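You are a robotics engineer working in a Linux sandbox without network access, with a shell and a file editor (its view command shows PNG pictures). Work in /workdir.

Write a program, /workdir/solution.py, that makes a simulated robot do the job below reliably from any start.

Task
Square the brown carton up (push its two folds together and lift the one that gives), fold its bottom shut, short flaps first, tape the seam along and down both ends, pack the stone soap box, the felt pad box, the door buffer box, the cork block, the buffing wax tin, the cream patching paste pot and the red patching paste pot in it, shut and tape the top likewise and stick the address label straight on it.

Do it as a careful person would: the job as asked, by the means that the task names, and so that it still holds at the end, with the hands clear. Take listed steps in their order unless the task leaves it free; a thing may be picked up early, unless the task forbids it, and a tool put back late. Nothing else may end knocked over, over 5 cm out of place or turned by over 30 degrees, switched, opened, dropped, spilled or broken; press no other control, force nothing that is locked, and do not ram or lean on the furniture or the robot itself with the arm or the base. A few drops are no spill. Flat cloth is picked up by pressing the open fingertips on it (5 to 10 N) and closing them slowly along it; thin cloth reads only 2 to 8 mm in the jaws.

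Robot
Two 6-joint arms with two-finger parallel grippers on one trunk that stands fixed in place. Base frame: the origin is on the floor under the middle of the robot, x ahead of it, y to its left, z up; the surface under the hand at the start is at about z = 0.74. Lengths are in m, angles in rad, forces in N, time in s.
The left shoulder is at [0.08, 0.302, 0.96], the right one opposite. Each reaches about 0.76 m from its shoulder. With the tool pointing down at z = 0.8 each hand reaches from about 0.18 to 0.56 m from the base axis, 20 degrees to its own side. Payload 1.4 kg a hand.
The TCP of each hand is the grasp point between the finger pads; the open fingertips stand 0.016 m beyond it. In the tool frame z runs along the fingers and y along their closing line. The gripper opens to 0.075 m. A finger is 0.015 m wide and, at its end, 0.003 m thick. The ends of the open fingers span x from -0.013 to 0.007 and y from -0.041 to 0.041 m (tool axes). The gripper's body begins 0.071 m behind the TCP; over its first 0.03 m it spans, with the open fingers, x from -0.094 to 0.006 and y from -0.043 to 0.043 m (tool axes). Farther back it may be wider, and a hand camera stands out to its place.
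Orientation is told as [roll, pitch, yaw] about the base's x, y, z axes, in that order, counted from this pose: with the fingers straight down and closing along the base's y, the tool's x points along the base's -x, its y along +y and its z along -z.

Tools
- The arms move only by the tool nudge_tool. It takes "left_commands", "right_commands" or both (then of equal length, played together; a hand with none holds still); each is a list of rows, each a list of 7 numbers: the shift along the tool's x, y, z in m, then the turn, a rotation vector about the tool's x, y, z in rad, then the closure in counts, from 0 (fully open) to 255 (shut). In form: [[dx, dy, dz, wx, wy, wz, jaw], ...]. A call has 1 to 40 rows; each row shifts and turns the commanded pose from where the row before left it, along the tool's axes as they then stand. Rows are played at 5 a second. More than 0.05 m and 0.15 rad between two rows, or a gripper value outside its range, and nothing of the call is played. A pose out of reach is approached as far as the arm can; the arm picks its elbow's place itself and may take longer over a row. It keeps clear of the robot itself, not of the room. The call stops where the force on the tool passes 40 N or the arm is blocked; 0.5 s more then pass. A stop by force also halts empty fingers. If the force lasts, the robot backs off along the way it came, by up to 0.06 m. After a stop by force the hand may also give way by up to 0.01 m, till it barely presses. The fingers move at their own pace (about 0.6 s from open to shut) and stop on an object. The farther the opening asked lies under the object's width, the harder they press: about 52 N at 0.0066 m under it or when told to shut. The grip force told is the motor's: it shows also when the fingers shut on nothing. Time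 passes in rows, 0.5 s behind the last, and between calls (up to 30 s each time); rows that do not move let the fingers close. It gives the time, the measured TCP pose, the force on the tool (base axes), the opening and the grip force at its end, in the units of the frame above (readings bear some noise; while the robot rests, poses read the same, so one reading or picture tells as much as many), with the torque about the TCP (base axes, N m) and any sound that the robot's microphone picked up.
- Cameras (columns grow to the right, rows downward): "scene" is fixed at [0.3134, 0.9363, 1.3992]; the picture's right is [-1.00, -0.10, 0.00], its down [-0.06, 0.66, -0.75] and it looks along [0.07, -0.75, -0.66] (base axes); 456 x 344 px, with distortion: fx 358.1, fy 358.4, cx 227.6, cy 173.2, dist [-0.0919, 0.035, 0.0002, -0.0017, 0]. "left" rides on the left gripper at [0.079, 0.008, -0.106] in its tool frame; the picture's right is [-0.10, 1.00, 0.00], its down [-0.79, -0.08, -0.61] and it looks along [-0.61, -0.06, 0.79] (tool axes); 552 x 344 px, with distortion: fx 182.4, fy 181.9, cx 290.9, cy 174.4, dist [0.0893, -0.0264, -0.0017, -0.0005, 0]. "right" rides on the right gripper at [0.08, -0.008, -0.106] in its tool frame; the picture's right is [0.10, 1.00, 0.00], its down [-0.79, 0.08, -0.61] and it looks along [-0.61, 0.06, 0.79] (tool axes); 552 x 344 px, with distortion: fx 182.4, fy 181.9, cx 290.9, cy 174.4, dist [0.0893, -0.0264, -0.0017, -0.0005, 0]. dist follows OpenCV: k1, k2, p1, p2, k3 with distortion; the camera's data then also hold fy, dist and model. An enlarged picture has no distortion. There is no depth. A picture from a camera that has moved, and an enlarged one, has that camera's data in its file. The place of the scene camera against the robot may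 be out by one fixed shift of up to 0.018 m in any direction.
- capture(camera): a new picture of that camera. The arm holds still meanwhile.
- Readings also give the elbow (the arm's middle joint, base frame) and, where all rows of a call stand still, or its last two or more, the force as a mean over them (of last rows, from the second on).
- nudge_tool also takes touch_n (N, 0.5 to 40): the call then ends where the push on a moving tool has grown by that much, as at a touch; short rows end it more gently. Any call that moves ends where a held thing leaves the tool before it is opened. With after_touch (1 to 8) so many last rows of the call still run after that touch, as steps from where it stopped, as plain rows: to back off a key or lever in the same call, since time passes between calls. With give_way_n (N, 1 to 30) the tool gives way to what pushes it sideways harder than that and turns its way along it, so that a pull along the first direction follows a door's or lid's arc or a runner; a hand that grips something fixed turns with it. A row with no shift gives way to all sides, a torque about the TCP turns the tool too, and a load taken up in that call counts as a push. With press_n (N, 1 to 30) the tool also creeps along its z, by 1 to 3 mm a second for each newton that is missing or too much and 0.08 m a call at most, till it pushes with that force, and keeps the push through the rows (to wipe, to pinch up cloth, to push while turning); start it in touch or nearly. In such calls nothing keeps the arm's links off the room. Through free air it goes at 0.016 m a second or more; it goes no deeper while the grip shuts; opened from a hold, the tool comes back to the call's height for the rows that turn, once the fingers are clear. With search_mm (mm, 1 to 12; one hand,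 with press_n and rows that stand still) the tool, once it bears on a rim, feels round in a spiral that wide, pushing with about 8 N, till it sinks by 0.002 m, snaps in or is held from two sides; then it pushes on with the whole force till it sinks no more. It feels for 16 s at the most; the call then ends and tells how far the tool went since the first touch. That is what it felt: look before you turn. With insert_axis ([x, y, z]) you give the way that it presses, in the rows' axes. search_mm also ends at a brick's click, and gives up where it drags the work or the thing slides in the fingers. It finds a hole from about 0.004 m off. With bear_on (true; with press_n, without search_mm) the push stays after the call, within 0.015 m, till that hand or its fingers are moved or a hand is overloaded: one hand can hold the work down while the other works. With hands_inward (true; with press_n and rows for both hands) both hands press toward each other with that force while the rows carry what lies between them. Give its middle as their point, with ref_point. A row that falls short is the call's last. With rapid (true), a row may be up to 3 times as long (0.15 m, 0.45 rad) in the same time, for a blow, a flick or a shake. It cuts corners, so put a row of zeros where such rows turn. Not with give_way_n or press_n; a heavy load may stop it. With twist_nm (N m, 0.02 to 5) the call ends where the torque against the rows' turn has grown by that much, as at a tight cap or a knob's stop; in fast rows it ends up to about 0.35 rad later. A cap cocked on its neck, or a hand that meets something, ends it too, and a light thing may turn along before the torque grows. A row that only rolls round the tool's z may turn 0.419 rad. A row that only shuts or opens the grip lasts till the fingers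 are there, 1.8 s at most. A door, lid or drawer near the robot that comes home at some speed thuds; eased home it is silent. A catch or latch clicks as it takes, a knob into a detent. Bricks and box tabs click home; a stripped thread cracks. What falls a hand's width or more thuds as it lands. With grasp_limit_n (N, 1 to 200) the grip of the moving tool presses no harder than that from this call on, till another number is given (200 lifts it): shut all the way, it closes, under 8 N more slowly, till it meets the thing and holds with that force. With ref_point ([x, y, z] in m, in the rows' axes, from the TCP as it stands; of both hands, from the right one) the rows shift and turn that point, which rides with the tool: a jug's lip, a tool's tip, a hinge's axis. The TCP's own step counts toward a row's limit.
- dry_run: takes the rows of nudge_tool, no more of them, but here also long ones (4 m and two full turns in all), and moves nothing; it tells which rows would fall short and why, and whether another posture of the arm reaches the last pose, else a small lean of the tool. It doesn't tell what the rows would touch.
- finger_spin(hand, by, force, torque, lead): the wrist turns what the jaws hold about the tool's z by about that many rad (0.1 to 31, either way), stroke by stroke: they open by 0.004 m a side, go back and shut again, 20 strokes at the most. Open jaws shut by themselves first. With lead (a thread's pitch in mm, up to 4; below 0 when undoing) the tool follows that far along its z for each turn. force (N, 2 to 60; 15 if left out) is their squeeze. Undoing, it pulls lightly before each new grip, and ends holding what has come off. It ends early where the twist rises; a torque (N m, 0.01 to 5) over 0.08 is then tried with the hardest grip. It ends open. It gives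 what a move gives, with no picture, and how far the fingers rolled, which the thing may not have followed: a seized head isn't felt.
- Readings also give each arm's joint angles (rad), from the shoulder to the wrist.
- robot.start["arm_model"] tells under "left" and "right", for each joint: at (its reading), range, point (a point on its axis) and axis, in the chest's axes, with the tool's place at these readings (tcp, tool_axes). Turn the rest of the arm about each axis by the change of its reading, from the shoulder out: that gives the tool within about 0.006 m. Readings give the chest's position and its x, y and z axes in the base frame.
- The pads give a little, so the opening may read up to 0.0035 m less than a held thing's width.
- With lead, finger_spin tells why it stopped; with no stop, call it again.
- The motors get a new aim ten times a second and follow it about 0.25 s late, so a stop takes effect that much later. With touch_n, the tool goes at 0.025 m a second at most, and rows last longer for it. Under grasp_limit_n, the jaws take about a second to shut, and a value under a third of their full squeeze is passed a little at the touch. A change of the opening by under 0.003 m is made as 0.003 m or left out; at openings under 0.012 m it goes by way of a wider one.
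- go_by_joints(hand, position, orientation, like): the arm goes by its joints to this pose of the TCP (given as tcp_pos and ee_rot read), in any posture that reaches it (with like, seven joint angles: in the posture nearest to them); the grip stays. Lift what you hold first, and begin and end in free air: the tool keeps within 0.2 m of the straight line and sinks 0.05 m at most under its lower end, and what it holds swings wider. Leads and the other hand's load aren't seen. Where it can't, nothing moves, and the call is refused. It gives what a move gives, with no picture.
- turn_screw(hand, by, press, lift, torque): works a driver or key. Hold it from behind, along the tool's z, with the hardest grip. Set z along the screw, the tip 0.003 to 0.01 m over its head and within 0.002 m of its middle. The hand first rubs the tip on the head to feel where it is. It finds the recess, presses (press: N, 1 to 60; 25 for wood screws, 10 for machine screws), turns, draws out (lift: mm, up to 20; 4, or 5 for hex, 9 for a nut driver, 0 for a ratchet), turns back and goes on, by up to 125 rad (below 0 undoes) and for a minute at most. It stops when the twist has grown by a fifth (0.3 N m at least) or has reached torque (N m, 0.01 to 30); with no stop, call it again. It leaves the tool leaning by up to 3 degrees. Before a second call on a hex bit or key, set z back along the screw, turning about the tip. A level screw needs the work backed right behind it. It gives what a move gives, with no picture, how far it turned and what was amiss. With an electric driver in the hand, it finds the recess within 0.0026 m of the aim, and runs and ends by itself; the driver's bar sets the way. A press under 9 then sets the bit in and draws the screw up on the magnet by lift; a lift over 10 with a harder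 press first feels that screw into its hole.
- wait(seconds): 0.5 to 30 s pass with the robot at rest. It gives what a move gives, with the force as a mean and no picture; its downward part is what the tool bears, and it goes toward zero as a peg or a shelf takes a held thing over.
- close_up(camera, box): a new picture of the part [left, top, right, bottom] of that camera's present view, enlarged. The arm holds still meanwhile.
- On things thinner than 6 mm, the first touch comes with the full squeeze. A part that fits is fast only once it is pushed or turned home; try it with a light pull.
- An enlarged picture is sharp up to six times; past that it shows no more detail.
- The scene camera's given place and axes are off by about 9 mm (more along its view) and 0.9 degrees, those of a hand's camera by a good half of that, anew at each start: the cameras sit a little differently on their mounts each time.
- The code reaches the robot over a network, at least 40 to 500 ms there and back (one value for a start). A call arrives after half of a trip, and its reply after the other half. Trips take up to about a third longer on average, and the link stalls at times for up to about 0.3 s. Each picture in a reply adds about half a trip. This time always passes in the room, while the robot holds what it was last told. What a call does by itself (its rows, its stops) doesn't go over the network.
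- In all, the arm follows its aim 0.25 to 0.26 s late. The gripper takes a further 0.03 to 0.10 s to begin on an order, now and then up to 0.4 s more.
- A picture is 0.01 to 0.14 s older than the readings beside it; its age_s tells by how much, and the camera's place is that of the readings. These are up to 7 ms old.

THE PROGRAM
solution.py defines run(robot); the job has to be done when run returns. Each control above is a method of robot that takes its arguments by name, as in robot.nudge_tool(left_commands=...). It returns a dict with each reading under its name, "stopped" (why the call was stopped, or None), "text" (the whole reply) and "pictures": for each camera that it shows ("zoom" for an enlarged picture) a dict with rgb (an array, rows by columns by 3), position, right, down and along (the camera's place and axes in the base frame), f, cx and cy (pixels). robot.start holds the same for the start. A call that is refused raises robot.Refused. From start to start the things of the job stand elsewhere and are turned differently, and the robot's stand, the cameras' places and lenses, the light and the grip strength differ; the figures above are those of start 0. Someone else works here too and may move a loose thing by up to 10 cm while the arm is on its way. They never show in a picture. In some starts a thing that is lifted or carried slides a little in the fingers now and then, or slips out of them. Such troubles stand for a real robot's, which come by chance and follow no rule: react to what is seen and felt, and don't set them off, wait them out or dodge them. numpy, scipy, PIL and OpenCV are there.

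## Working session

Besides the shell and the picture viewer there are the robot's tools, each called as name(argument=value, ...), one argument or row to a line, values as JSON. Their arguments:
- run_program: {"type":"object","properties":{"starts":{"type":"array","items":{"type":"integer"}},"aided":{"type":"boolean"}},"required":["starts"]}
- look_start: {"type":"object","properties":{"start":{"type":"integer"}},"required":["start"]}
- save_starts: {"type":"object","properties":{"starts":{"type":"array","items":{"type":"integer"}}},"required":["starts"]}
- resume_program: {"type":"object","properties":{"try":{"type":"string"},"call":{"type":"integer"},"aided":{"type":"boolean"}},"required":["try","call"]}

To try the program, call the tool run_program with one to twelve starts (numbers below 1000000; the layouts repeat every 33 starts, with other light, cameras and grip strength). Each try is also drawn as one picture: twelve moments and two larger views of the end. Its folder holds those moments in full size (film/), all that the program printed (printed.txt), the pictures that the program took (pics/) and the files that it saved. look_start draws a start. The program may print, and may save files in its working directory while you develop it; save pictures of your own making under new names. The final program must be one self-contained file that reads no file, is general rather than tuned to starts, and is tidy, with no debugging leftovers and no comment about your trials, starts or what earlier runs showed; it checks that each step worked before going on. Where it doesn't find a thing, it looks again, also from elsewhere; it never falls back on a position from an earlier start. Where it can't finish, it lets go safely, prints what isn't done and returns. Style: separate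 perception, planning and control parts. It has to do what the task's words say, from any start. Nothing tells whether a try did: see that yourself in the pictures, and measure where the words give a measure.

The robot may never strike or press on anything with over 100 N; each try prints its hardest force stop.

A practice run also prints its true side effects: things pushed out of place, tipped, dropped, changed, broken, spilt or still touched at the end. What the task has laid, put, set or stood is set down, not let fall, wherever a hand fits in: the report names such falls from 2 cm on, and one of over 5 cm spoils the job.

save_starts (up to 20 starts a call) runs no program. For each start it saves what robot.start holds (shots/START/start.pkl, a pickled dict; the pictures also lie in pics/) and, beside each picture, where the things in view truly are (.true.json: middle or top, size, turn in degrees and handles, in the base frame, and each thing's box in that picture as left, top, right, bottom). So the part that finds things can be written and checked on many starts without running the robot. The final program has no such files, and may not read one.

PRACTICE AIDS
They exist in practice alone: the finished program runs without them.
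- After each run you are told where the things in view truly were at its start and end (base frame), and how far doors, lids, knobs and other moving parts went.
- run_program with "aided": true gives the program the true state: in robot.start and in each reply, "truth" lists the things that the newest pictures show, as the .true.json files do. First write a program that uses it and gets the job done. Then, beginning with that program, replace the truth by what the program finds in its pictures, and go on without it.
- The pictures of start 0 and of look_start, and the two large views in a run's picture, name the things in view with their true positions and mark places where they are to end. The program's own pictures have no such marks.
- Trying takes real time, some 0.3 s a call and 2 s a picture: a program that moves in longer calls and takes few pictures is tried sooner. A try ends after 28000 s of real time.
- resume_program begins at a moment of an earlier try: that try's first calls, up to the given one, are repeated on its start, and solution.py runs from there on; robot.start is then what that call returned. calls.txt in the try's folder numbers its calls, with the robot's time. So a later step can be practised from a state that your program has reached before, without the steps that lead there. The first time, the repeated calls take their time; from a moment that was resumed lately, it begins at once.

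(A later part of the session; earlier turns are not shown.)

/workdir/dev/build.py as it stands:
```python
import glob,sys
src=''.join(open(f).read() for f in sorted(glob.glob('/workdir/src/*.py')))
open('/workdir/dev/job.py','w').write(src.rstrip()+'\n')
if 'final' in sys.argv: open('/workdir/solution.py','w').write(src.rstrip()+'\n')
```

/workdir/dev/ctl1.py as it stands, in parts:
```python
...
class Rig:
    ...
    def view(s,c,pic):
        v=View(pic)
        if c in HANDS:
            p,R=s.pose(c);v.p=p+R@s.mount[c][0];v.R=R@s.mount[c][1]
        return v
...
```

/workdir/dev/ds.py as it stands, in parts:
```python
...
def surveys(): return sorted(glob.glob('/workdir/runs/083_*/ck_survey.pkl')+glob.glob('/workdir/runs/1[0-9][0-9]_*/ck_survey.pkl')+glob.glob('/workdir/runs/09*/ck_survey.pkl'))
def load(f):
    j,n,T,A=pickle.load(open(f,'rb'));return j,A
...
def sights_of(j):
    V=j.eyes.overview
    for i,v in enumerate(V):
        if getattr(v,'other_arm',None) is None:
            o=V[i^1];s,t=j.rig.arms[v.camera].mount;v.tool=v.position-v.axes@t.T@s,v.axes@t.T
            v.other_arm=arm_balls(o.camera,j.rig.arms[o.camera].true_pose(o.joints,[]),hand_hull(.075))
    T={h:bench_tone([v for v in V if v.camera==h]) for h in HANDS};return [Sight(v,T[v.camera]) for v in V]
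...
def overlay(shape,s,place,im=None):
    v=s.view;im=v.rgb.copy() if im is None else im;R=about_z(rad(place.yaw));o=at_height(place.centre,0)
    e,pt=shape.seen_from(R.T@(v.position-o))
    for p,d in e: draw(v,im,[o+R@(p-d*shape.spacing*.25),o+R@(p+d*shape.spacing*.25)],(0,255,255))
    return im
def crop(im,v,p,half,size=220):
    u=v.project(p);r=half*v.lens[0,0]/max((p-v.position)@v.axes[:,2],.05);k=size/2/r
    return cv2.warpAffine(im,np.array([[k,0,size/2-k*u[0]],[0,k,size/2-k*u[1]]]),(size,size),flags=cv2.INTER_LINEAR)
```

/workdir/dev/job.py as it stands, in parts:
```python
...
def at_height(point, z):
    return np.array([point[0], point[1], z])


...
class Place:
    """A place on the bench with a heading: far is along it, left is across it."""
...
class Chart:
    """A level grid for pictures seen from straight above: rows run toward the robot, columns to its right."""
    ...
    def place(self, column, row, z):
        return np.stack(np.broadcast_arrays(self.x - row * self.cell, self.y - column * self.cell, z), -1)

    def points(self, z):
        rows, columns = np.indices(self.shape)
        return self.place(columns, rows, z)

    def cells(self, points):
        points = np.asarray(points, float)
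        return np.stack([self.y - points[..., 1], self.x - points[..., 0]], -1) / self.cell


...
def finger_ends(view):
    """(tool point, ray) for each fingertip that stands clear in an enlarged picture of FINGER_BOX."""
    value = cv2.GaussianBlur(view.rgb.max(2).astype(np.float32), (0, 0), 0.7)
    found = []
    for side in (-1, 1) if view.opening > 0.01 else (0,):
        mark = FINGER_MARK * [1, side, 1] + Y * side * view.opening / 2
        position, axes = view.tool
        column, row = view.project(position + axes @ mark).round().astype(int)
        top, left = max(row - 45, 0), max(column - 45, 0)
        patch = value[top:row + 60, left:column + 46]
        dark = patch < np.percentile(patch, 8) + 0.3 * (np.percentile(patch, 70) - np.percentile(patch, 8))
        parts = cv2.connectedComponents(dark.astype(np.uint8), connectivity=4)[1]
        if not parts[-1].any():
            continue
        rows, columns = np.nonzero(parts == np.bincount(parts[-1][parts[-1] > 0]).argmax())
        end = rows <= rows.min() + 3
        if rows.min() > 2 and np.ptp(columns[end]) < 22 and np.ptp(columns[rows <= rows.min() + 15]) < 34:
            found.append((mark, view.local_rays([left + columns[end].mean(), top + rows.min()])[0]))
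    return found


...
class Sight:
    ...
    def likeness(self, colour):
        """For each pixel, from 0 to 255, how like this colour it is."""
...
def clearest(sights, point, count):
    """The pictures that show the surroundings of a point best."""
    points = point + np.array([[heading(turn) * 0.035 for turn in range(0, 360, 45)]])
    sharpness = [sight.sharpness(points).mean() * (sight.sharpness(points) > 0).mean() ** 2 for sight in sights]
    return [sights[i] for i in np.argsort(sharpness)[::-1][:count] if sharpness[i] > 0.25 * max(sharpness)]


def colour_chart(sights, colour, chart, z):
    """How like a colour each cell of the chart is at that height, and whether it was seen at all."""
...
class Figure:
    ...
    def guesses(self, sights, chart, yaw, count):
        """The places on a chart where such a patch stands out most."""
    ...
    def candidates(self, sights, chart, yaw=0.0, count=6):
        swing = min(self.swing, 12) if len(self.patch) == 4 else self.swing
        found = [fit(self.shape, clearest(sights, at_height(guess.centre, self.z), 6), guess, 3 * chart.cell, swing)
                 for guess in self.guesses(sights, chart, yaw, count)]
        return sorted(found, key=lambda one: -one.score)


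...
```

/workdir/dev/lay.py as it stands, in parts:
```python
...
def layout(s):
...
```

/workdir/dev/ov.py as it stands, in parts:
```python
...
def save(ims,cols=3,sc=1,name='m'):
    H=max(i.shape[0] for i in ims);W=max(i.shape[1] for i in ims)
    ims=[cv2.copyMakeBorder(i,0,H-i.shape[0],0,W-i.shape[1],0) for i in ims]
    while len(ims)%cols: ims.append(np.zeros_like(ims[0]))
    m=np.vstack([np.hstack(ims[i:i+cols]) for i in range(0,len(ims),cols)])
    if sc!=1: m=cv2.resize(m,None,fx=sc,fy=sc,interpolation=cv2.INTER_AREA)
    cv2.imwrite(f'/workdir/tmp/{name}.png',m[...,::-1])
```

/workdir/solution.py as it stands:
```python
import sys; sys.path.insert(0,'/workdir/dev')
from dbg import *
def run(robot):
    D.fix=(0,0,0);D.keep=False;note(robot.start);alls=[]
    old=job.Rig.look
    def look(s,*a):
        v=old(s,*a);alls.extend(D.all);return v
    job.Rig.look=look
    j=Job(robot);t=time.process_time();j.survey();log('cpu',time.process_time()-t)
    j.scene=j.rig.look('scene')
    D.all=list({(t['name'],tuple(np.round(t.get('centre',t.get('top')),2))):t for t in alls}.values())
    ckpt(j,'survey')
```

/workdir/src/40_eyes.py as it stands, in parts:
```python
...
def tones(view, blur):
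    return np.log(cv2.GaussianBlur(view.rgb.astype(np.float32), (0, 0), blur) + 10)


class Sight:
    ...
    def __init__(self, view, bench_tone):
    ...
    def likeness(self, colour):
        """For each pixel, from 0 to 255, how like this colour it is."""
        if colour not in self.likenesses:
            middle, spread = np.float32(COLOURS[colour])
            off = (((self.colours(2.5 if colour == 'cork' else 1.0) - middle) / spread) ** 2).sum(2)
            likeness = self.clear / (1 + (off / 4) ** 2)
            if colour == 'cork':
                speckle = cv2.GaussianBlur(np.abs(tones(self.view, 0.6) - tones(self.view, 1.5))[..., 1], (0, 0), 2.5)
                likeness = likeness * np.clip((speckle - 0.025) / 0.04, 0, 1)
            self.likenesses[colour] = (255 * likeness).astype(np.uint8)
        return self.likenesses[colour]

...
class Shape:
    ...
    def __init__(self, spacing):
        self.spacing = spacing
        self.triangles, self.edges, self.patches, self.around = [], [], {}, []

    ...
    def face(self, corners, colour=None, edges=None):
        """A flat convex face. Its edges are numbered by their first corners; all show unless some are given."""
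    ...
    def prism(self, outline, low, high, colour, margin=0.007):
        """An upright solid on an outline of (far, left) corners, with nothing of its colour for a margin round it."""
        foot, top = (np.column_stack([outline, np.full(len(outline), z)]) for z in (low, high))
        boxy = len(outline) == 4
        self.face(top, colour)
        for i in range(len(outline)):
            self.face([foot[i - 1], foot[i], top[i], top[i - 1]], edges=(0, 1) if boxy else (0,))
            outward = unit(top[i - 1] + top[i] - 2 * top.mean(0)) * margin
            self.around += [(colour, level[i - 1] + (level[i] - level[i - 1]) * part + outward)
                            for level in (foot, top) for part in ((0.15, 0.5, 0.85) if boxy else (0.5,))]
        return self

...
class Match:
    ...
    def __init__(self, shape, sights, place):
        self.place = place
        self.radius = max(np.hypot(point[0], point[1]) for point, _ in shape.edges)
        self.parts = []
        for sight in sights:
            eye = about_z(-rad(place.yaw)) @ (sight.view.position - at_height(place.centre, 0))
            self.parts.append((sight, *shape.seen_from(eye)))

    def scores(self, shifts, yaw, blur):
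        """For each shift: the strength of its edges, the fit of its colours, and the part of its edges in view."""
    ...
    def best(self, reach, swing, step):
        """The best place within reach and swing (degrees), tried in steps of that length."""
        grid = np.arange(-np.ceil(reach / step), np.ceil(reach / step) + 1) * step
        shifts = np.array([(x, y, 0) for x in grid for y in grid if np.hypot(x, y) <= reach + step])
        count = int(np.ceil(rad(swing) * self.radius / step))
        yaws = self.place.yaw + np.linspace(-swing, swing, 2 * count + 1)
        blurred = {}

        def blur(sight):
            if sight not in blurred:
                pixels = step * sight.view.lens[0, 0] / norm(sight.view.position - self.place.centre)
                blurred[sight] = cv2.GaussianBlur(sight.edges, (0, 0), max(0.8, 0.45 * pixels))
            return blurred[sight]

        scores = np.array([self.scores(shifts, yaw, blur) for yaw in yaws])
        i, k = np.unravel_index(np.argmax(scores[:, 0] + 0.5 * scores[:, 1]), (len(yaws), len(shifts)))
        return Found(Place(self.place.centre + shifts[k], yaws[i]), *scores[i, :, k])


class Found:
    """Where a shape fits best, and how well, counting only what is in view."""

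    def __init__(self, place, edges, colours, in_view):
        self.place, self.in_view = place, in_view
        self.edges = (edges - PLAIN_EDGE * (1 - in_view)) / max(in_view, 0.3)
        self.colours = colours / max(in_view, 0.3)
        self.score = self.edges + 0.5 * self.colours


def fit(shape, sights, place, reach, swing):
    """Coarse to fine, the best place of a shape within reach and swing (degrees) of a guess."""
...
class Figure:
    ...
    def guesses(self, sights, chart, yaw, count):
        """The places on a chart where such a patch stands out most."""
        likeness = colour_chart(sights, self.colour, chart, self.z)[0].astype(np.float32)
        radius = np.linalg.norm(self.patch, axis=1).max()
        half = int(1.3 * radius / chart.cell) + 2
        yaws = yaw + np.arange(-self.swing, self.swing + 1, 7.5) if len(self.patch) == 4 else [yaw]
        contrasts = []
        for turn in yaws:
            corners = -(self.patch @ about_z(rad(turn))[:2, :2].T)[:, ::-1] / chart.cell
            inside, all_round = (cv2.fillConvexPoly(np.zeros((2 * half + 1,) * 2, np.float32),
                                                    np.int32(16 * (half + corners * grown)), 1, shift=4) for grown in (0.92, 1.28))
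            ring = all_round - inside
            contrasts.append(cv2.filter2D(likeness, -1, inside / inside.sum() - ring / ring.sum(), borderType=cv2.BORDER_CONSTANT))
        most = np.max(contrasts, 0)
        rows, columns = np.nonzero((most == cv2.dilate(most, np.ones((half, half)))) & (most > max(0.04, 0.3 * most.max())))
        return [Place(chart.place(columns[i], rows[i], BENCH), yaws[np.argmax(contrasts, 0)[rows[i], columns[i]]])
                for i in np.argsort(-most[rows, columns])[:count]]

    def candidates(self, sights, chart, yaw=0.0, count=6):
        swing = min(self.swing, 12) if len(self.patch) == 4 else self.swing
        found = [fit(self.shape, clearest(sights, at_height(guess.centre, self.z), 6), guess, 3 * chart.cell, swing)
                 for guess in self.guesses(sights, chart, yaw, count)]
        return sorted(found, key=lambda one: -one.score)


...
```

```bash
cd /workdir/dev; cat ov.py dry.py drys.py s_d2.py lay.py; cat lg.sh
```

```text
from dbg import *
import glob
def draw(v,im,pts,col,closed=False):
    pts=np.array(pts,float)
    if closed: pts=np.vstack([pts,pts[:1]])
    P=np.vstack([np.linspace(a,b,12) for a,b in zip(pts,pts[1:])]) if len(pts)>1 else pts
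    u=v.project(P)
    if len(u)==1: cv2.circle(im,tuple((u[0]*16).astype(int)),40,col,1,cv2.LINE_AA,4)
    else: cv2.polylines(im,[(u*16).astype(np.int32)],False,col,1,cv2.LINE_AA,4)
def views(run,pat='*'): return [pickle.load(open(f,'rb'))[0] for f in sorted(glob.glob(f'/workdir/runs/{run}/v/{pat}.pkl'))]
def save(ims,cols=3,sc=1,name='m'):
    H=max(i.shape[0] for i in ims);W=max(i.shape[1] for i in ims)
    ims=[cv2.copyMakeBorder(i,0,H-i.shape[0],0,W-i.shape[1],0) for i in ims]
    while len(ims)%cols: ims.append(np.zeros_like(ims[0]))
    m=np.vstack([np.hstack(ims[i:i+cols]) for i in range(0,len(ims),cols)])
    if sc!=1: m=cv2.resize(m,None,fx=sc,fy=sc,interpolation=cv2.INTER_AREA)
    cv2.imwrite(f'/workdir/tmp/{name}.png',m[...,::-1])
from dbg import *
import dbg
from s_tape import full,body
class Dry: out=[];quiet=False
def dplay(s,*paths,**k):
    fr=sys._getframe(1);n=max(len(p.rows) for p in paths);o=''
    cur={h:s.arms[h] for h in HANDS};hh=9;bd=9
    for i in range(n):
        for p in paths:
            a=s.arms[p.hand];a.goal,a.opening,a.push=p.rows[min(i,len(p.rows)-1)]
        b=[full(h,cur[h].goal,hand_hull(cur[h].opening)) for h in HANDS]
        hh=min(hh,(cdist(b[0][0],b[1][0])-b[0][1][:,None]-b[1][1]).min());bd=min(bd,*[body(m[:-2],r[:-2]) for m,r in b])
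    ms=[min(reach_margin(p.hand,r[0]) for r in p.rows) for p in paths]
    if not Dry.quiet or min(ms)<.03 or hh<.01 or bd<0: print(f'{fr.f_code.co_name}:{fr.f_lineno} rows {n}',*[f'{p.hand[0]} {m:.2f}' for p,m in zip(paths,ms)],'hands %.3f body %.3f'%(hh,bd),'  <<<' if min(ms)<.03 or hh<.01 or bd<0 else '')
    return True
Rig.play=dplay;Rig.pose=lambda s,h:s.arms[h].goal;Rig.wait=lambda s,t:None;Rig.look=lambda *a,**k:None
def dry(path='052_start9/ck_short.pkl'):
    j=restore(None,path)
    for h in HANDS: j.rig.arms[h].goal=REST[h]
    return j
from dry import *
import dbg
Dry.quiet=len(sys.argv)>1
src=open('/workdir/solution.py').read().replace("from dbg import *","").replace("restore(robot,","restore(None,")
ckpt=lambda *a:None;zoom=lambda *a,**k:None;log=lambda *a:None
exec(src);run(None)
from lay import *
import time
c=Place([.425,.03],25);CB=standing_block(c,.92,55)
spots=sorted((np.array([x,y,BENCH]) for x in np.arange(.36,.62,.02) for y in np.arange(.26,.64,.02)),key=lambda p:norm(p-[.42,.36,BENCH]))
def goods(s):
    T,_,_=layout(s);P={};pots=[CREAM_POT,RED_POT]
    for k,t in T.items():
        g=next((g for g in GOODS if g.name==t['name']),None) or (pots.pop(0) if 'pot' in k and pots else None)
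        if g: P[g]=Place(t['centre'],t['yaw']+90*(t['size'][0]<t['size'][1]))
    return P
if __name__=='__main__':
  ZONE=Block(Place([.45,0],0),.235,.3,.92)
  for s in range(33):
    P=goods(s);o='';t0=time.time();n=0
    bl=lambda g:[h.block(p) for h,p in P.items() if h is not g]
    todo=[g for g in P if ZONE.level_distances(g.outline(P[g],BENCH)).min()<0]
    while todo:
        for g in todo:
            gr=find_grasp(g,P[g],bl(g),False);sp=gr and (find_spot(gr,spots,bl(g),[CB,ZONE],True) or find_spot(gr,spots,bl(g),[CB,ZONE],False))
            if sp: P[g]=sp[0];o+=f' park {g.name[:4]}(p{gr.pitch} r{gr.roll} a{gr.askew})';todo.remove(g);n+=1;break
        else: o+=' PARKFAIL '+str([g.name[:4] for g in todo]);break
    o+=' |'
    while P:
        for g in GOODS:
            if g not in P or SLOTS[g].on in P: continue
            gr=find_grasp(g,P[g],bl(g)+[CB],True)
            if gr: del P[g];o+=f' {g.name[:4]}';n+=1;break
            gr=find_grasp(g,P[g],bl(g)+[CB],False);sp=gr and find_spot(gr,spots,bl(g)+[CB],[],True)
            if sp: P[g]=sp[0];o+=f' >{g.name[:4]}(p{gr.pitch} r{gr.roll} a{gr.askew}{" w"*(gr.turn%180==90)})';n+=1;break
            o+=' ~'
        else: o+=' FAIL '+str([(g.name[:4],round(norm((P[g].centre-shoulder_of('left'))[:2]),2),round(wrap(P[g].yaw-bearing(P[g].centre-shoulder_of('left')),180))) for g in P]);break
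        if n>20: o+='LOOP';break
    print(s,n,'%.0fs'%(time.time()-t0),o,flush=True)
from dbg import *
import glob
def layout(s):
    T={}
    for f in glob.glob(f'/workdir/shots/{s}/pics/*.true.json'):
        for t in json.load(open(f))['things']:
            k=t['name']
            if 'pot' in k: k+=str(t['centre'])
            T[k]=t
    i=T.get('brown carton inside')
    if i: a=i['yaw']+90;c=np.array(i['top'])+heading(a)*0.045
    elif 'brown carton' in T: i=T['brown carton'];a=i['yaw']+90;c=np.array(i['centre'])
    else: a=0;c=np.zeros(3)
    c[2]=BENCH
    return T,c,a
if __name__=='__main__':
  for s in range(33):
    T,c,a=layout(s);g=T.get('red tape gun');lb=T.get('address label');l=heading(a+90);f=heading(a)
    goods=[np.array(t['centre']) for k,t in T.items() if any(w in k for w in('box','pot','tin','cork'))]
    near=sorted(goods,key=lambda p:norm((p-c)[:2]))[:2]
    print(s,c[:2].round(2),int(a),'gun',g and np.round(g['centre'][:2],2),'lab',lb and (np.round(lb['centre'][:2],2),int(lb['yaw'])),'goods(f,l)',*[np.round([(p-c)@f,(p-c)@l],2) for p in near],len(goods))
#!/bin/bash
for d in /workdir/runs/${1}_*; do [ $(ls -d /workdir/runs/${1}_* | wc -l) -gt 1 ] && echo "== $d"
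cut -c1-${3:-190} $d/log.txt | uniq | head -${2:-70}; tail -8 $d/printed.txt 2>/dev/null| cut -c1-200; done
```

View /workdir/start0/pics/000_scene.png

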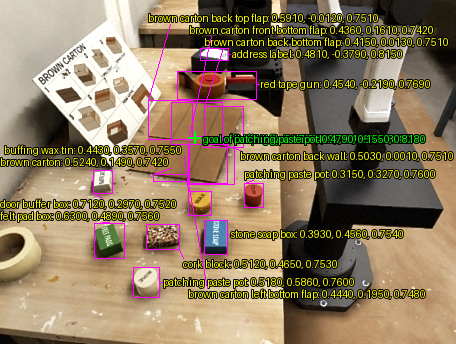

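```bash
cd /workdir/dev; cat > t_cork.py <<'E'
from ds import *
AL=pickle.load(open('aligned.pkl','rb'));ims=[]
for f in surveys()[:8]:
    j,A=load(f);S=sights_of(j);p=AL[f]['cork block'];F=FIGURES['cork block']
    for s in clearest(S,at_height(p.centre,.766),3):
        ims+=[crop(s.view.rgb,s.view,at_height(p.centre,.76),.07,150),crop(np.dstack([s.likeness('cork')]*3),s.view,at_height(p.centre,.76),.07,150)]
save(ims,12)
E
python3 t_cork.py
```

```text
(no output)
```

View /workdir/tmp/m.png

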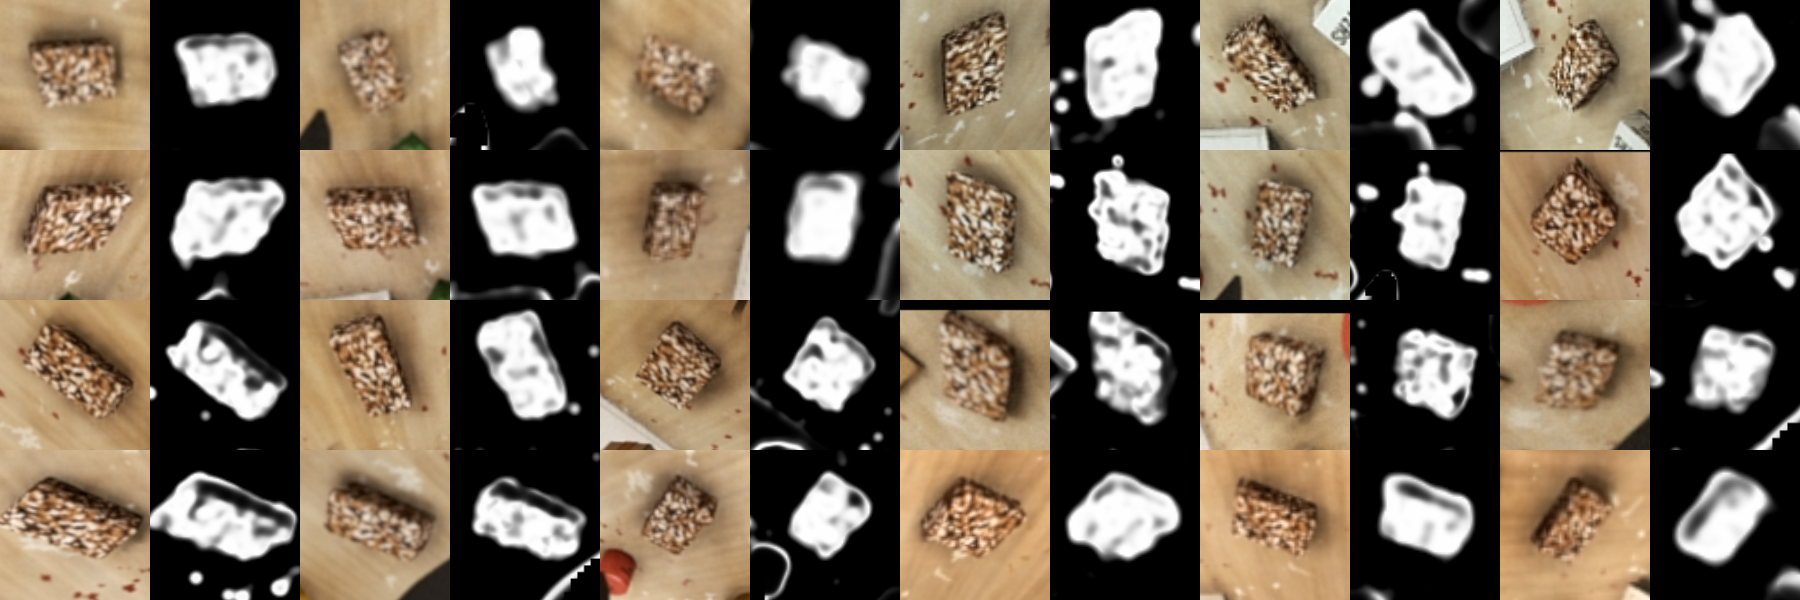

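```bash
cd /workdir; python3 - <<'E'
import re
p='src/40_eyes.py';s=open(p).read()
s=s.replace("""                speckle = cv2.GaussianBlur(np.abs(tones(self.view, 0.6) - tones(self.view, 1.5))[..., 1], (0, 0), 2.5)
                likeness = likeness * np.clip((speckle - 0.025) / 0.04, 0, 1)
""","""                speckle = cv2.GaussianBlur(np.abs(tones(self.view, 0.6) - tones(self.view, 1.5))[..., 1], (0, 0), 1.6)
                likeness = np.sqrt(likeness) * np.clip((speckle - 0.03) / 0.06, 0, 1)
""")
s=s.replace("""        self.radius = max(np.hypot(point[0], point[1]) for point, _ in shape.edges)
""","""        self.radius = max(np.hypot(point[0], point[1]) for point, _ in shape.edges)
        self.weights = np.array([0.15, 1.2] if 'cork' in shape.patches else [1, 0.5])     # speckles are all edges
""")
s=s.replace("np.argmax(scores[:, 0] + 0.5 * scores[:, 1])","np.argmax(self.weights @ scores[:, :2])")
s=s.replace("return Found(Place(self.place.centre + shifts[k], yaws[i]), *scores[i, :, k])","return Found(Place(self.place.centre + shifts[k], yaws[i]), *scores[i, :, k], self.weights)")
s=s.replace("def __init__(self, place, edges, colours, in_view):","def __init__(self, place, edges, colours, in_view, weights):")
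s=s.replace("self.score = self.edges + 0.5 * self.colours","self.score = weights @ [self.edges, self.colours]")
s=s.replace("for grown in (0.92, 1.28))\n            ring = all_round - inside","for grown in (0.92, 1.45))\n            ring = all_round - inside")
s=s.replace("half = int(1.3 * radius / chart.cell) + 2","half = int(1.45 * radius / chart.cell) + 2")
s=s.replace("swing = min(self.swing, 12) if len(self.patch) == 4 else self.swing","swing = min(self.swing, 20) if len(self.patch) == 4 else self.swing")
open(p,'w').write(s)
E
python3 dev/build.py; cd dev; python3 t_det.py
```

```text
start33 6s
start34 6s
start35 cork :13mm 0.71/0.41 6s
start36 6s
start37 6s
start38 7s
start39 6s
start40 cork :16mm 0.67/0.46 7s
start41 6s
start42 cork :6mm 0.82/0.45 7s
start43 cork :8mm 0.72/0.45 6s
stone  mean [ 0.5  0.  -0.6] max [2.1 1.8 1.4] edges 0.65-0.72 col 0.77-0.93 score>1.07 other<0.00 gap 1.07
felt p mean [-0.4 -0.2  0. ] max [2.6 1.9 0.8] edges 0.60-0.67 col 0.53-0.85 score>0.89 other<0.00 gap 0.89
door b mean [-0.1 -0.2 -0.5] max [2.  2.2 1.9] edges 0.49-0.64 col 0.57-0.95 score>0.86 other<0.66 gap 0.24
cork b mean [-1.3  1.  10.1] max [ 9.5 13.  88.2] edges 0.26-0.50 col 0.52-0.91 score>0.67 other<0.49 gap 0.21
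buffin mean [-0.4  0.   0. ] max [2. 1. 0.] edges 0.60-0.67 col 0.62-0.98 score>0.91 other<0.00 gap 0.91
cream  mean [ 0.3 -0.1  0. ] max [1.8 1.6 0. ] edges 0.56-0.68 col 0.63-1.02 score>0.94 other<0.72 gap 0.26
red pa mean [ 0.6 -0.5  0. ] max [3.3 2.6 0. ] edges 0.56-0.68 col 0.53-0.94 score>0.88 other<0.00 gap 0.88
flat   mean [-0.7 -1.6  0.1] max [1.9 2.9 0.7] edges 0.44-0.52 col 0.72-1.18 score>0.87 other<0.00 gap 0.87
gun    mean [1.8 1.1 0. ] max [2.3 2.3 0.4] edges 0.66-0.75 col 0.81-1.03 score>1.07 other<0.32 gap 0.81
label  mean [-1.2 -0.7  0.1] max [2.1 2.1 0.9] edges 0.73-0.83 col 0.49-1.01 score>1.05 other<0.43 gap 0.65
```

```bash
cd /workdir/dev; cat > t_cork.py <<'E'
from ds import *
AL=pickle.load(open('aligned.pkl','rb'));ims=[]
for f in [surveys()[i] for i in (2,7,9,10)]:
    j,A=load(f);S=sights_of(j);p=AL[f]['cork block'];F=FIGURES['cork block']
    ch=Chart((.22,.82),(-.1,.66),.004);G=F.guesses(S,ch,0,3);c=F.candidates(S,ch)[0];SS=clearest(S,at_height(p.centre,.766),6)
    t=fit(F.shape,SS,p,.008,10)
    print(fmt(p),[fmt(g) for g in G],fmt(c.place),round(c.score,2),fmt(t.place),round(t.score,2))
    for s in SS:
        ims+=[crop(overlay(F.shape,s,c.place),s.view,at_height(p.centre,.76),.07,150),crop(overlay(F.shape,s,p,np.dstack([s.likeness('cork')]*3)),s.view,at_height(p.centre,.76),.07,150)]
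save(ims,12)
E
python3 t_cork.py
```

```text
(643,339,261.6) ['(636,352,-7.5)', '(800,212,-90.0)', '(744,196,-90.0)'] (630,342,24.1) 0.71 (641,339,256.6) 0.98
(647,395,67.6) ['(640,404,-22.5)', '(788,184,0.0)', '(788,-32,0.0)'] (631,391,-24.2) 0.67 (644,391,64.7) 0.99
(687,246,126.9) ['(676,232,0.0)', '(740,-4,-45.0)', '(792,16,45.0)'] (682,243,-14.3) 0.82 (684,244,124.9) 1.05
(673,269,110.4) ['(660,260,7.5)', '(800,180,-90.0)', '(800,12,45.0)'] (667,263,-23.4) 0.72 (666,267,117.5) 0.93
```

View /workdir/tmp/m.png

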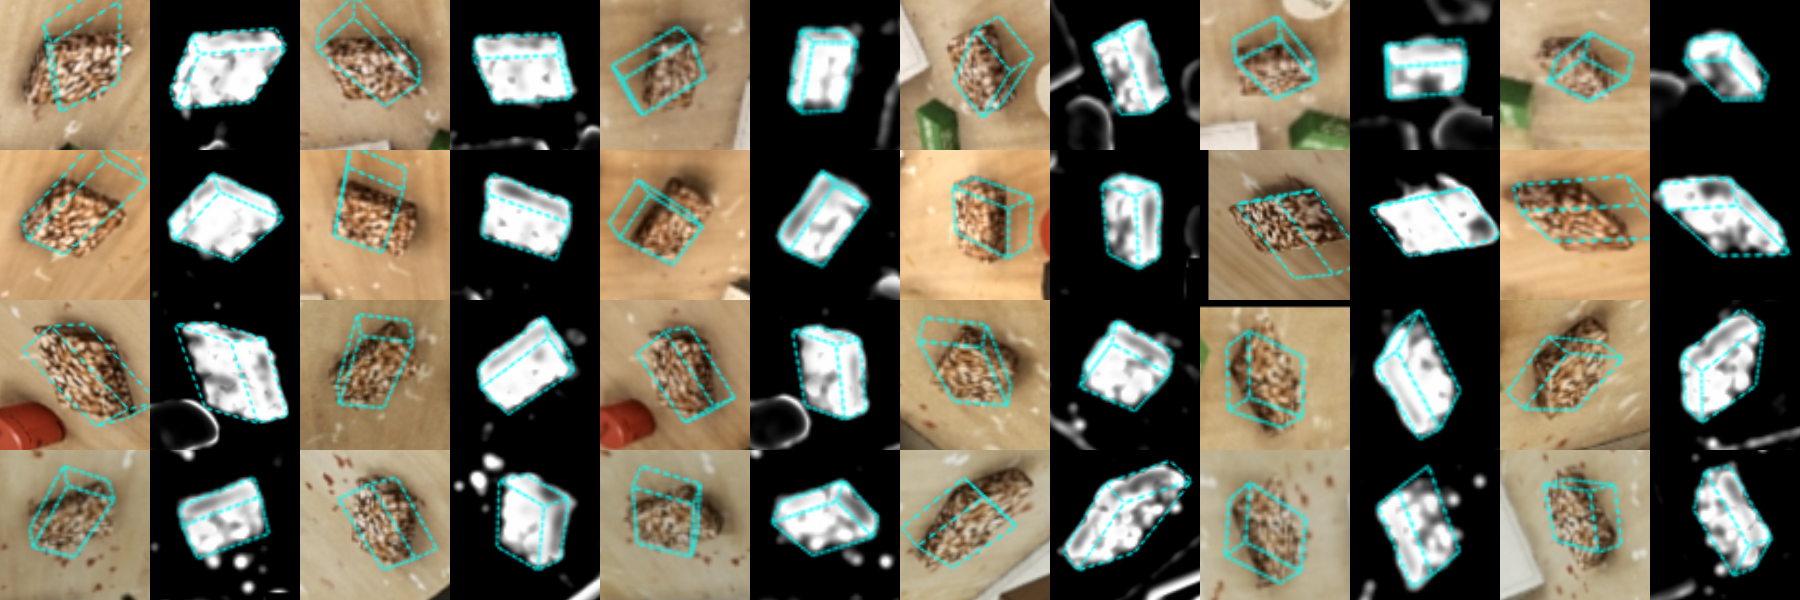

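```bash
cd /workdir; python3 - <<'E'
p='src/40_eyes.py';s=open(p).read()
s=s.replace("self.face([foot[i - 1], foot[i], top[i], top[i - 1]], edges=(0, 1) if boxy else (0,))","self.face([foot[i - 1], foot[i], top[i], top[i - 1]], colour if colour == 'cork' else None, (0, 1) if boxy else (0,))")
s=s.replace("""        found = [fit(self.shape, clearest(sights, at_height(guess.centre, self.z), 6), guess, 3 * chart.cell, swing)
                 for guess in self.guesses(sights, chart, yaw, count)]
""","""        found = []
        for guess in self.guesses(sights, chart, yaw, count):
            best = clearest(sights, at_height(guess.centre, self.z), 6)
            fits = [fit(self.shape, best, Place(guess.centre, guess.yaw + turn), 4 * chart.cell, swing)
                    for turn in range(0, 180, 45 if self.swing == 90 else 180)]
            found.append(max(fits, key=lambda one: one.score))
""")
s=s.replace("min(self.swing, 20)","min(self.swing, 22)")
open(p,'w').write(s)
E
python3 dev/build.py; cd dev; python3 t_det.py
```

```text
start33 cork :5mm 0.81/0.28 11s
start34 11s
start35 10s
start36 9s
start37 10s
start38 12s
start39 10s
start40 11s
start41 10s
start42 12s
start43 11s
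stone  mean [ 0.4  0.  -0.6] max [2.  1.6 1.8] edges 0.65-0.72 col 0.77-0.93 score>1.07 other<0.00 gap 1.07
felt p mean [-0.3 -0.2 -0.1] max [2.3 1.8 1. ] edges 0.60-0.67 col 0.54-0.85 score>0.89 other<0.00 gap 0.89
door b mean [-0.2 -0.2 -0.6] max [2.  2.4 1.6] edges 0.49-0.64 col 0.57-0.95 score>0.86 other<0.65 gap 0.24
cork b mean [ 0.5  0.4 -0. ] max [5.  1.7 1.7] edges 0.39-0.50 col 0.62-0.81 score>0.81 other<0.44 gap 0.52
buffin mean [-0.3  0.   0. ] max [2.1 1.3 0. ] edges 0.60-0.67 col 0.62-0.98 score>0.91 other<0.00 gap 0.91
cream  mean [ 0.3 -0.1  0. ] max [1.8 1.7 0. ] edges 0.57-0.68 col 0.63-1.02 score>0.94 other<0.72 gap 0.25
red pa mean [ 0.5 -0.5  0. ] max [3.3 2.5 0. ] edges 0.56-0.68 col 0.53-0.94 score>0.88 other<0.00 gap 0.88
flat   mean [-0.7 -1.5  0.1] max [2.  3.2 0.5] edges 0.43-0.52 col 0.72-1.18 score>0.87 other<0.00 gap 0.87
gun    mean [ 1.8  1.  -0. ] max [2.3 2.4 0.5] edges 0.66-0.74 col 0.81-1.03 score>1.07 other<0.34 gap 0.80
label  mean [-1.2 -0.7  0.1] max [1.8 2.1 0.6] edges 0.74-0.83 col 0.48-1.01 score>1.05 other<0.43 gap 0.65
```

```bash
cd /workdir; for r in 048 049 050 051 052 066 067 068 069 070 071 072 073 074 075 076 077 078 079 080 081 082; do echo -n "$r: "; ls runs/${r}_*/v/*.png 2>/dev/null | xargs -n1 basename 2>/dev/null | grep -E '_(l|r)_' | sed 's/.png//;s/_run//' | tr '\n' ' ' | cut -c1-200; echo; done
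```

```text
048: 
049: 
050: 
051: 
052: 
066: 105_r 138_l 

067: 
068: 
069: 105_r 140_l 

070: 139_l 

071: 139_l 

072: 
073: 172_l 173_r 

074: 204_l 205_r 

075: 193_l 194_r 

076: 174_l 183_l 192_l 200_l 209_l 228_l 

077: 238_l 248_l 258_l 271_l 281_l 292_l 304_l 315_l 318_l 

078: 341_l 

079: 360_r 361_l 387_l 393_r 394_l 

080: 
081: 401_r 402_l 408_r 413_r 416_r 419_r 422_r 425_r 

082: 429_l 430_r 433_l 435_l 436_r 440_l 442_l 443_r 445_l 446_r 450_l 451_r 
```

```bash
cd /workdir/dev; cat > t.py <<'E'
from lay import *
for s in range(33):
    T,c,a=layout(s)
    if s==0: print([k for k in T if 'carton' not in k or 'leaf' in k])
    b=next((t for k,t in T.items() if 'leaflet' in k or 'instruction' in k),None);g=T.get('red tape gun');lb=T.get('address label');fd=next((t for k,t in T.items() if 'feeder' in k or 'dispenser' in k),None)
    print(s,'c',c[:2].round(2),int(a),'board',b and (np.round(b['centre'][:2],2).tolist(),round(b['yaw']),b['size'] if s==0 else ''),'gun',g and (np.round(g['centre'][:2],2).tolist(),round(g['yaw'])),'lab',lb and (np.round(lb['centre'][:2],2).tolist(),round(lb['yaw'])))
E
python3 t.py
```

```text
['stone soap box', 'felt pad box', 'door buffer box', 'cork block', 'buffing wax tin', 'patching paste pot[0.518, 0.586, 0.76]', 'patching paste pot[0.315, 0.327, 0.76]', 'address label', 'red tape gun']
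0 c [0.52 0.15] -8 board None gun ([0.45, -0.22], 7) lab ([0.48, -0.38], -108)
1 c [0.44 0.16] 0 board None gun None lab ([0.51, -0.36], -90)
2 c [0. 0.] 0 board None gun ([0.5, -0.27], 7) lab ([0.54, -0.45], -63)
3 c [ 0.37 -0.02] 26 board None gun None lab ([0.4, -0.52], -96)
4 c [0.37 0.08] 20 board None gun None lab ([0.57, -0.44], -106)
5 c [0.46 0.07] 22 board None gun None lab ([0.53, -0.45], -103)
6 c [0.33 0.06] 33 board None gun None lab ([0.4, -0.48], -101)
7 c [0.52 0.1 ] -15 board None gun None lab ([0.44, -0.47], -82)
8 c [0.47 0.08] 4 board None gun None lab ([0.58, -0.43], -118)
9 c [ 0.5  -0.03] -8 board None gun None lab ([0.61, -0.56], -79)
10 c [0.45 0.15] 4 board None gun None lab ([0.54, -0.38], -128)
11 c [0.57 0.15] -5 board None gun ([0.5, -0.22], 7) lab ([0.44, -0.38], -106)
12 c [0.48 0.1 ] 0 board None gun None lab ([0.56, -0.42], -90)
13 c [0.38 0.02] 13 board None gun None lab ([0.38, -0.51], -63)
14 c [0.42 0.01] 4 board None gun None lab ([0.51, -0.51], -109)
15 c [0.47 0.03] 23 board None gun None lab ([0.52, -0.52], -94)
16 c [0.3  0.14] 1 board None gun None lab ([0.52, -0.38], -82)
17 c [0.43 0.03] 10 board None gun ([0.45, -0.32], 7) lab ([0.5, -0.5], -105)
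18 c [0.43 0.13] 34 board None gun None lab ([0.62, -0.41], -55)
19 c [0.47 0.09] 24 board None gun ([0.45, -0.27], 7) lab ([0.45, -0.46], -106)
20 c [0.46 0.13] -9 board None gun None lab ([0.56, -0.44], -125)
21 c [0.41 0.12] 13 board None gun ([0.45, -0.22], 7) lab ([0.41, -0.4], -103)
22 c [0.47 0.24] -4 board None gun ([0.45, -0.17], 7) lab ([0.39, -0.35], -128)
23 c [0.48 0.16] 0 board None gun None lab ([0.56, -0.36], -90)
24 c [0.41 0.09] 15 board None gun None lab ([0.51, -0.44], -72)
25 c [0.46 0.04] 1 board None gun None lab ([0.42, -0.53], -92)
26 c [0.48 0.17] 11 board None gun None lab ([0.67, -0.35], -74)
27 c [0.29 0.11] 7 board None gun None lab ([0.5, -0.43], -83)
28 c [0.46 0.03] -2 board None gun None lab ([0.57, -0.5], -78)
29 c [0.48 0.24] 14 board None gun ([0.45, -0.17], 7) lab ([0.46, -0.35], -99)
30 c [0.47 0.08] -6 board None gun ([0.45, -0.27], 7) lab ([0.43, -0.42], -99)
31 c [0.35 0.13] 4 board None gun None lab ([0.41, -0.42], -71)
32 c [0.4  0.08] -20 board None gun ([0.4, -0.27], 7) lab ([0.45, -0.46], -67)
```

```bash
cd /workdir/dev; cat > t.py <<'E'
from ds import *
for f in surveys():
    j,A=load(f)
    if 'start33' in f: print(sorted({t['name'] for t in A if 'carton ' not in t['name']}))
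    o=f[18:25]
    for t in A:
        if any(w in t['name'] for w in('leaflet','masking','feeder','gun','dispenser')): o+=f" | {t['name'][:8]} {np.round(t['centre'],3).tolist()} {t['yaw']:.0f}"+(str(t['size']) if 'start33' in f else '')
    print(o)
E
python3 t.py; grep -il leaflet /workdir/runs/083_start33/* /workdir/shots/0/pics/* /workdir/runs/082*/* 2>/dev/null; ls /workdir/runs/083_start33 /workdir/runs/083_start33/film | head -40
```

```text
['address label', 'brown carton', 'buffing wax tin', 'cork block', 'door buffer box', 'felt pad box', 'label feeder', 'leaflet', 'masking tape roll', 'patching paste pot', 'red tape gun', 'stone soap box']
start33 | label fe [0.506, -0.387, 0.777] -108[0.12, 0.118, 0.075] | red tape [0.454, -0.219, 0.769] 7[0.307, 0.125, 0.058] | leaflet [0.782, 0.017, 0.873] -96[0.42, 0.193, 0.265] | masking  [0.83, 0.55, 0.764] -90[0.112, 0.112, 0.048]
start34 | red tape [0.454, -0.219, 0.769] 7 | label fe [0.536, -0.365, 0.777] -90 | masking  [0.83, 0.55, 0.764] -90
start35 | red tape [0.504, -0.269, 0.769] 7 | label fe [0.559, -0.438, 0.777] -63 | masking  [0.88, 0.5, 0.764] -90
start36 | red tape [0.454, -0.369, 0.769] 7 | label fe [0.421, -0.521, 0.777] -96 | masking  [0.83, 0.4, 0.764] -90
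start37 | red tape [0.454, -0.269, 0.769] 7 | label fe [0.593, -0.452, 0.777] -106 | masking  [0.83, 0.5, 0.764] -90
start38 | red tape [0.454, -0.269, 0.769] 7 | label fe [0.556, -0.459, 0.777] -103 | masking  [0.83, 0.5, 0.764] -90
start39 | red tape [0.404, -0.319, 0.769] 7 | label fe [0.43, -0.484, 0.777] -101 | leaflet [0.724, -0.111, 0.873] -79 | masking  [0.78, 0.45, 0.764] -90
start40 | label fe [0.471, -0.466, 0.777] -82 | red tape [0.504, -0.269, 0.769] 7 | masking  [0.88, 0.5, 0.764] -90
start41 | red tape [0.504, -0.269, 0.769] 7 | label fe [0.603, -0.438, 0.777] -118 | masking  [0.88, 0.5, 0.764] -90
start42 | red tape [0.504, -0.369, 0.769] 7 | label fe [0.637, -0.552, 0.777] -79 | masking  [0.88, 0.4, 0.764] -90
start43 | label fe [0.561, -0.399, 0.777] -128 | red tape [0.554, -0.219, 0.769] 7
/workdir/runs/083_start33/ck_survey.pkl
/workdir/runs/082_start9/ck_laid.pkl
/workdir/runs/082_start9/ck_stuck.pkl
/workdir/runs/083_start33:
calls.txt
ck_survey.pkl
film
film.png
log.txt
pics
printed.txt
servo.txt
solution.py

/workdir/runs/083_start33/film:
00_0s.png
01_9s.png
02_14s.png
03_19s.png
04_27s.png
05_35s.png
06_40s.png
07_45s.png
08_53s.png
09_59s.png
10_68s.png
11_68s.png
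```

```bash
cd /workdir/dev; cat > t_bench.py <<'E'
from ds import *
AL=pickle.load(open('aligned.pkl','rb'));ims=[]
ch=Chart((.1,.9),(-.85,.85),.006);pts=ch.points(BENCH)
for f in surveys():
    j,A=load(f);S=sights_of(j)
    like,seen=colour_chart(S,'bench',ch,BENCH)
    m=cv2.morphologyEx((like>.45).astype(np.uint8),cv2.MORPH_OPEN,np.ones((3,3),np.uint8))
    n,lab,st,_=cv2.connectedComponentsWithStats(m);keep=np.isin(lab,[i for i in range(1,n) if st[i,4]>1500])
    P=pts[keep][:,:2].astype(np.float32);H=cv2.convexHull(P)[:,0]
    im=np.dstack([like*255,like*255,like*255*seen+120*~seen]).astype(np.uint8)
    cv2.polylines(im,[ch.cells(H).astype(np.int32)],True,(255,0,0));ims.append(im)
    g=AL[f]['gun'].centre
    def edge(p,d):
        p=np.array(p,float)
        while cv2.pointPolygonTest(H,tuple(p),False)>0: p+=np.array(d)*.002
        return p
    print(f[18:25],'near %.3f left %.3f right %.3f'%(edge((.5,0),(-1,0))[0]-g[0],edge((.5,0),(0,1))[1]-g[1],edge((.5,0),(0,-1))[1]-g[1]),g[:2])
save(ims,3,1.7)
E
python3 t_bench.py
```

```text
start33 near -0.329 left 0.908 right -0.522 [ 0.4752 -0.2078]
start34 near -0.345 left 0.902 right -0.526 [ 0.4951 -0.2082]
start35 near -0.360 left 0.908 right -0.512 [ 0.534  -0.2681]
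start36 near -0.331 left 0.906 right -0.286 [ 0.4913 -0.3621]
start37 near -0.332 left 0.911 right -0.515 [ 0.4855 -0.2466]
start38 near -0.342 left 0.911 right -0.509 [ 0.4921 -0.2528]
start39 near -0.308 left 0.911 right -0.455 [ 0.4324 -0.3072]
start40 near -0.256 left 0.905 right -0.399 [ 0.5535 -0.2373]
start41 near -0.363 left 0.907 right -0.523 [ 0.5372 -0.2487]
start42 near -0.358 left 0.904 right -0.344 [ 0.5505 -0.3457]
start43 near -0.252 left 0.907 right -0.401 [ 0.582  -0.1826]
```

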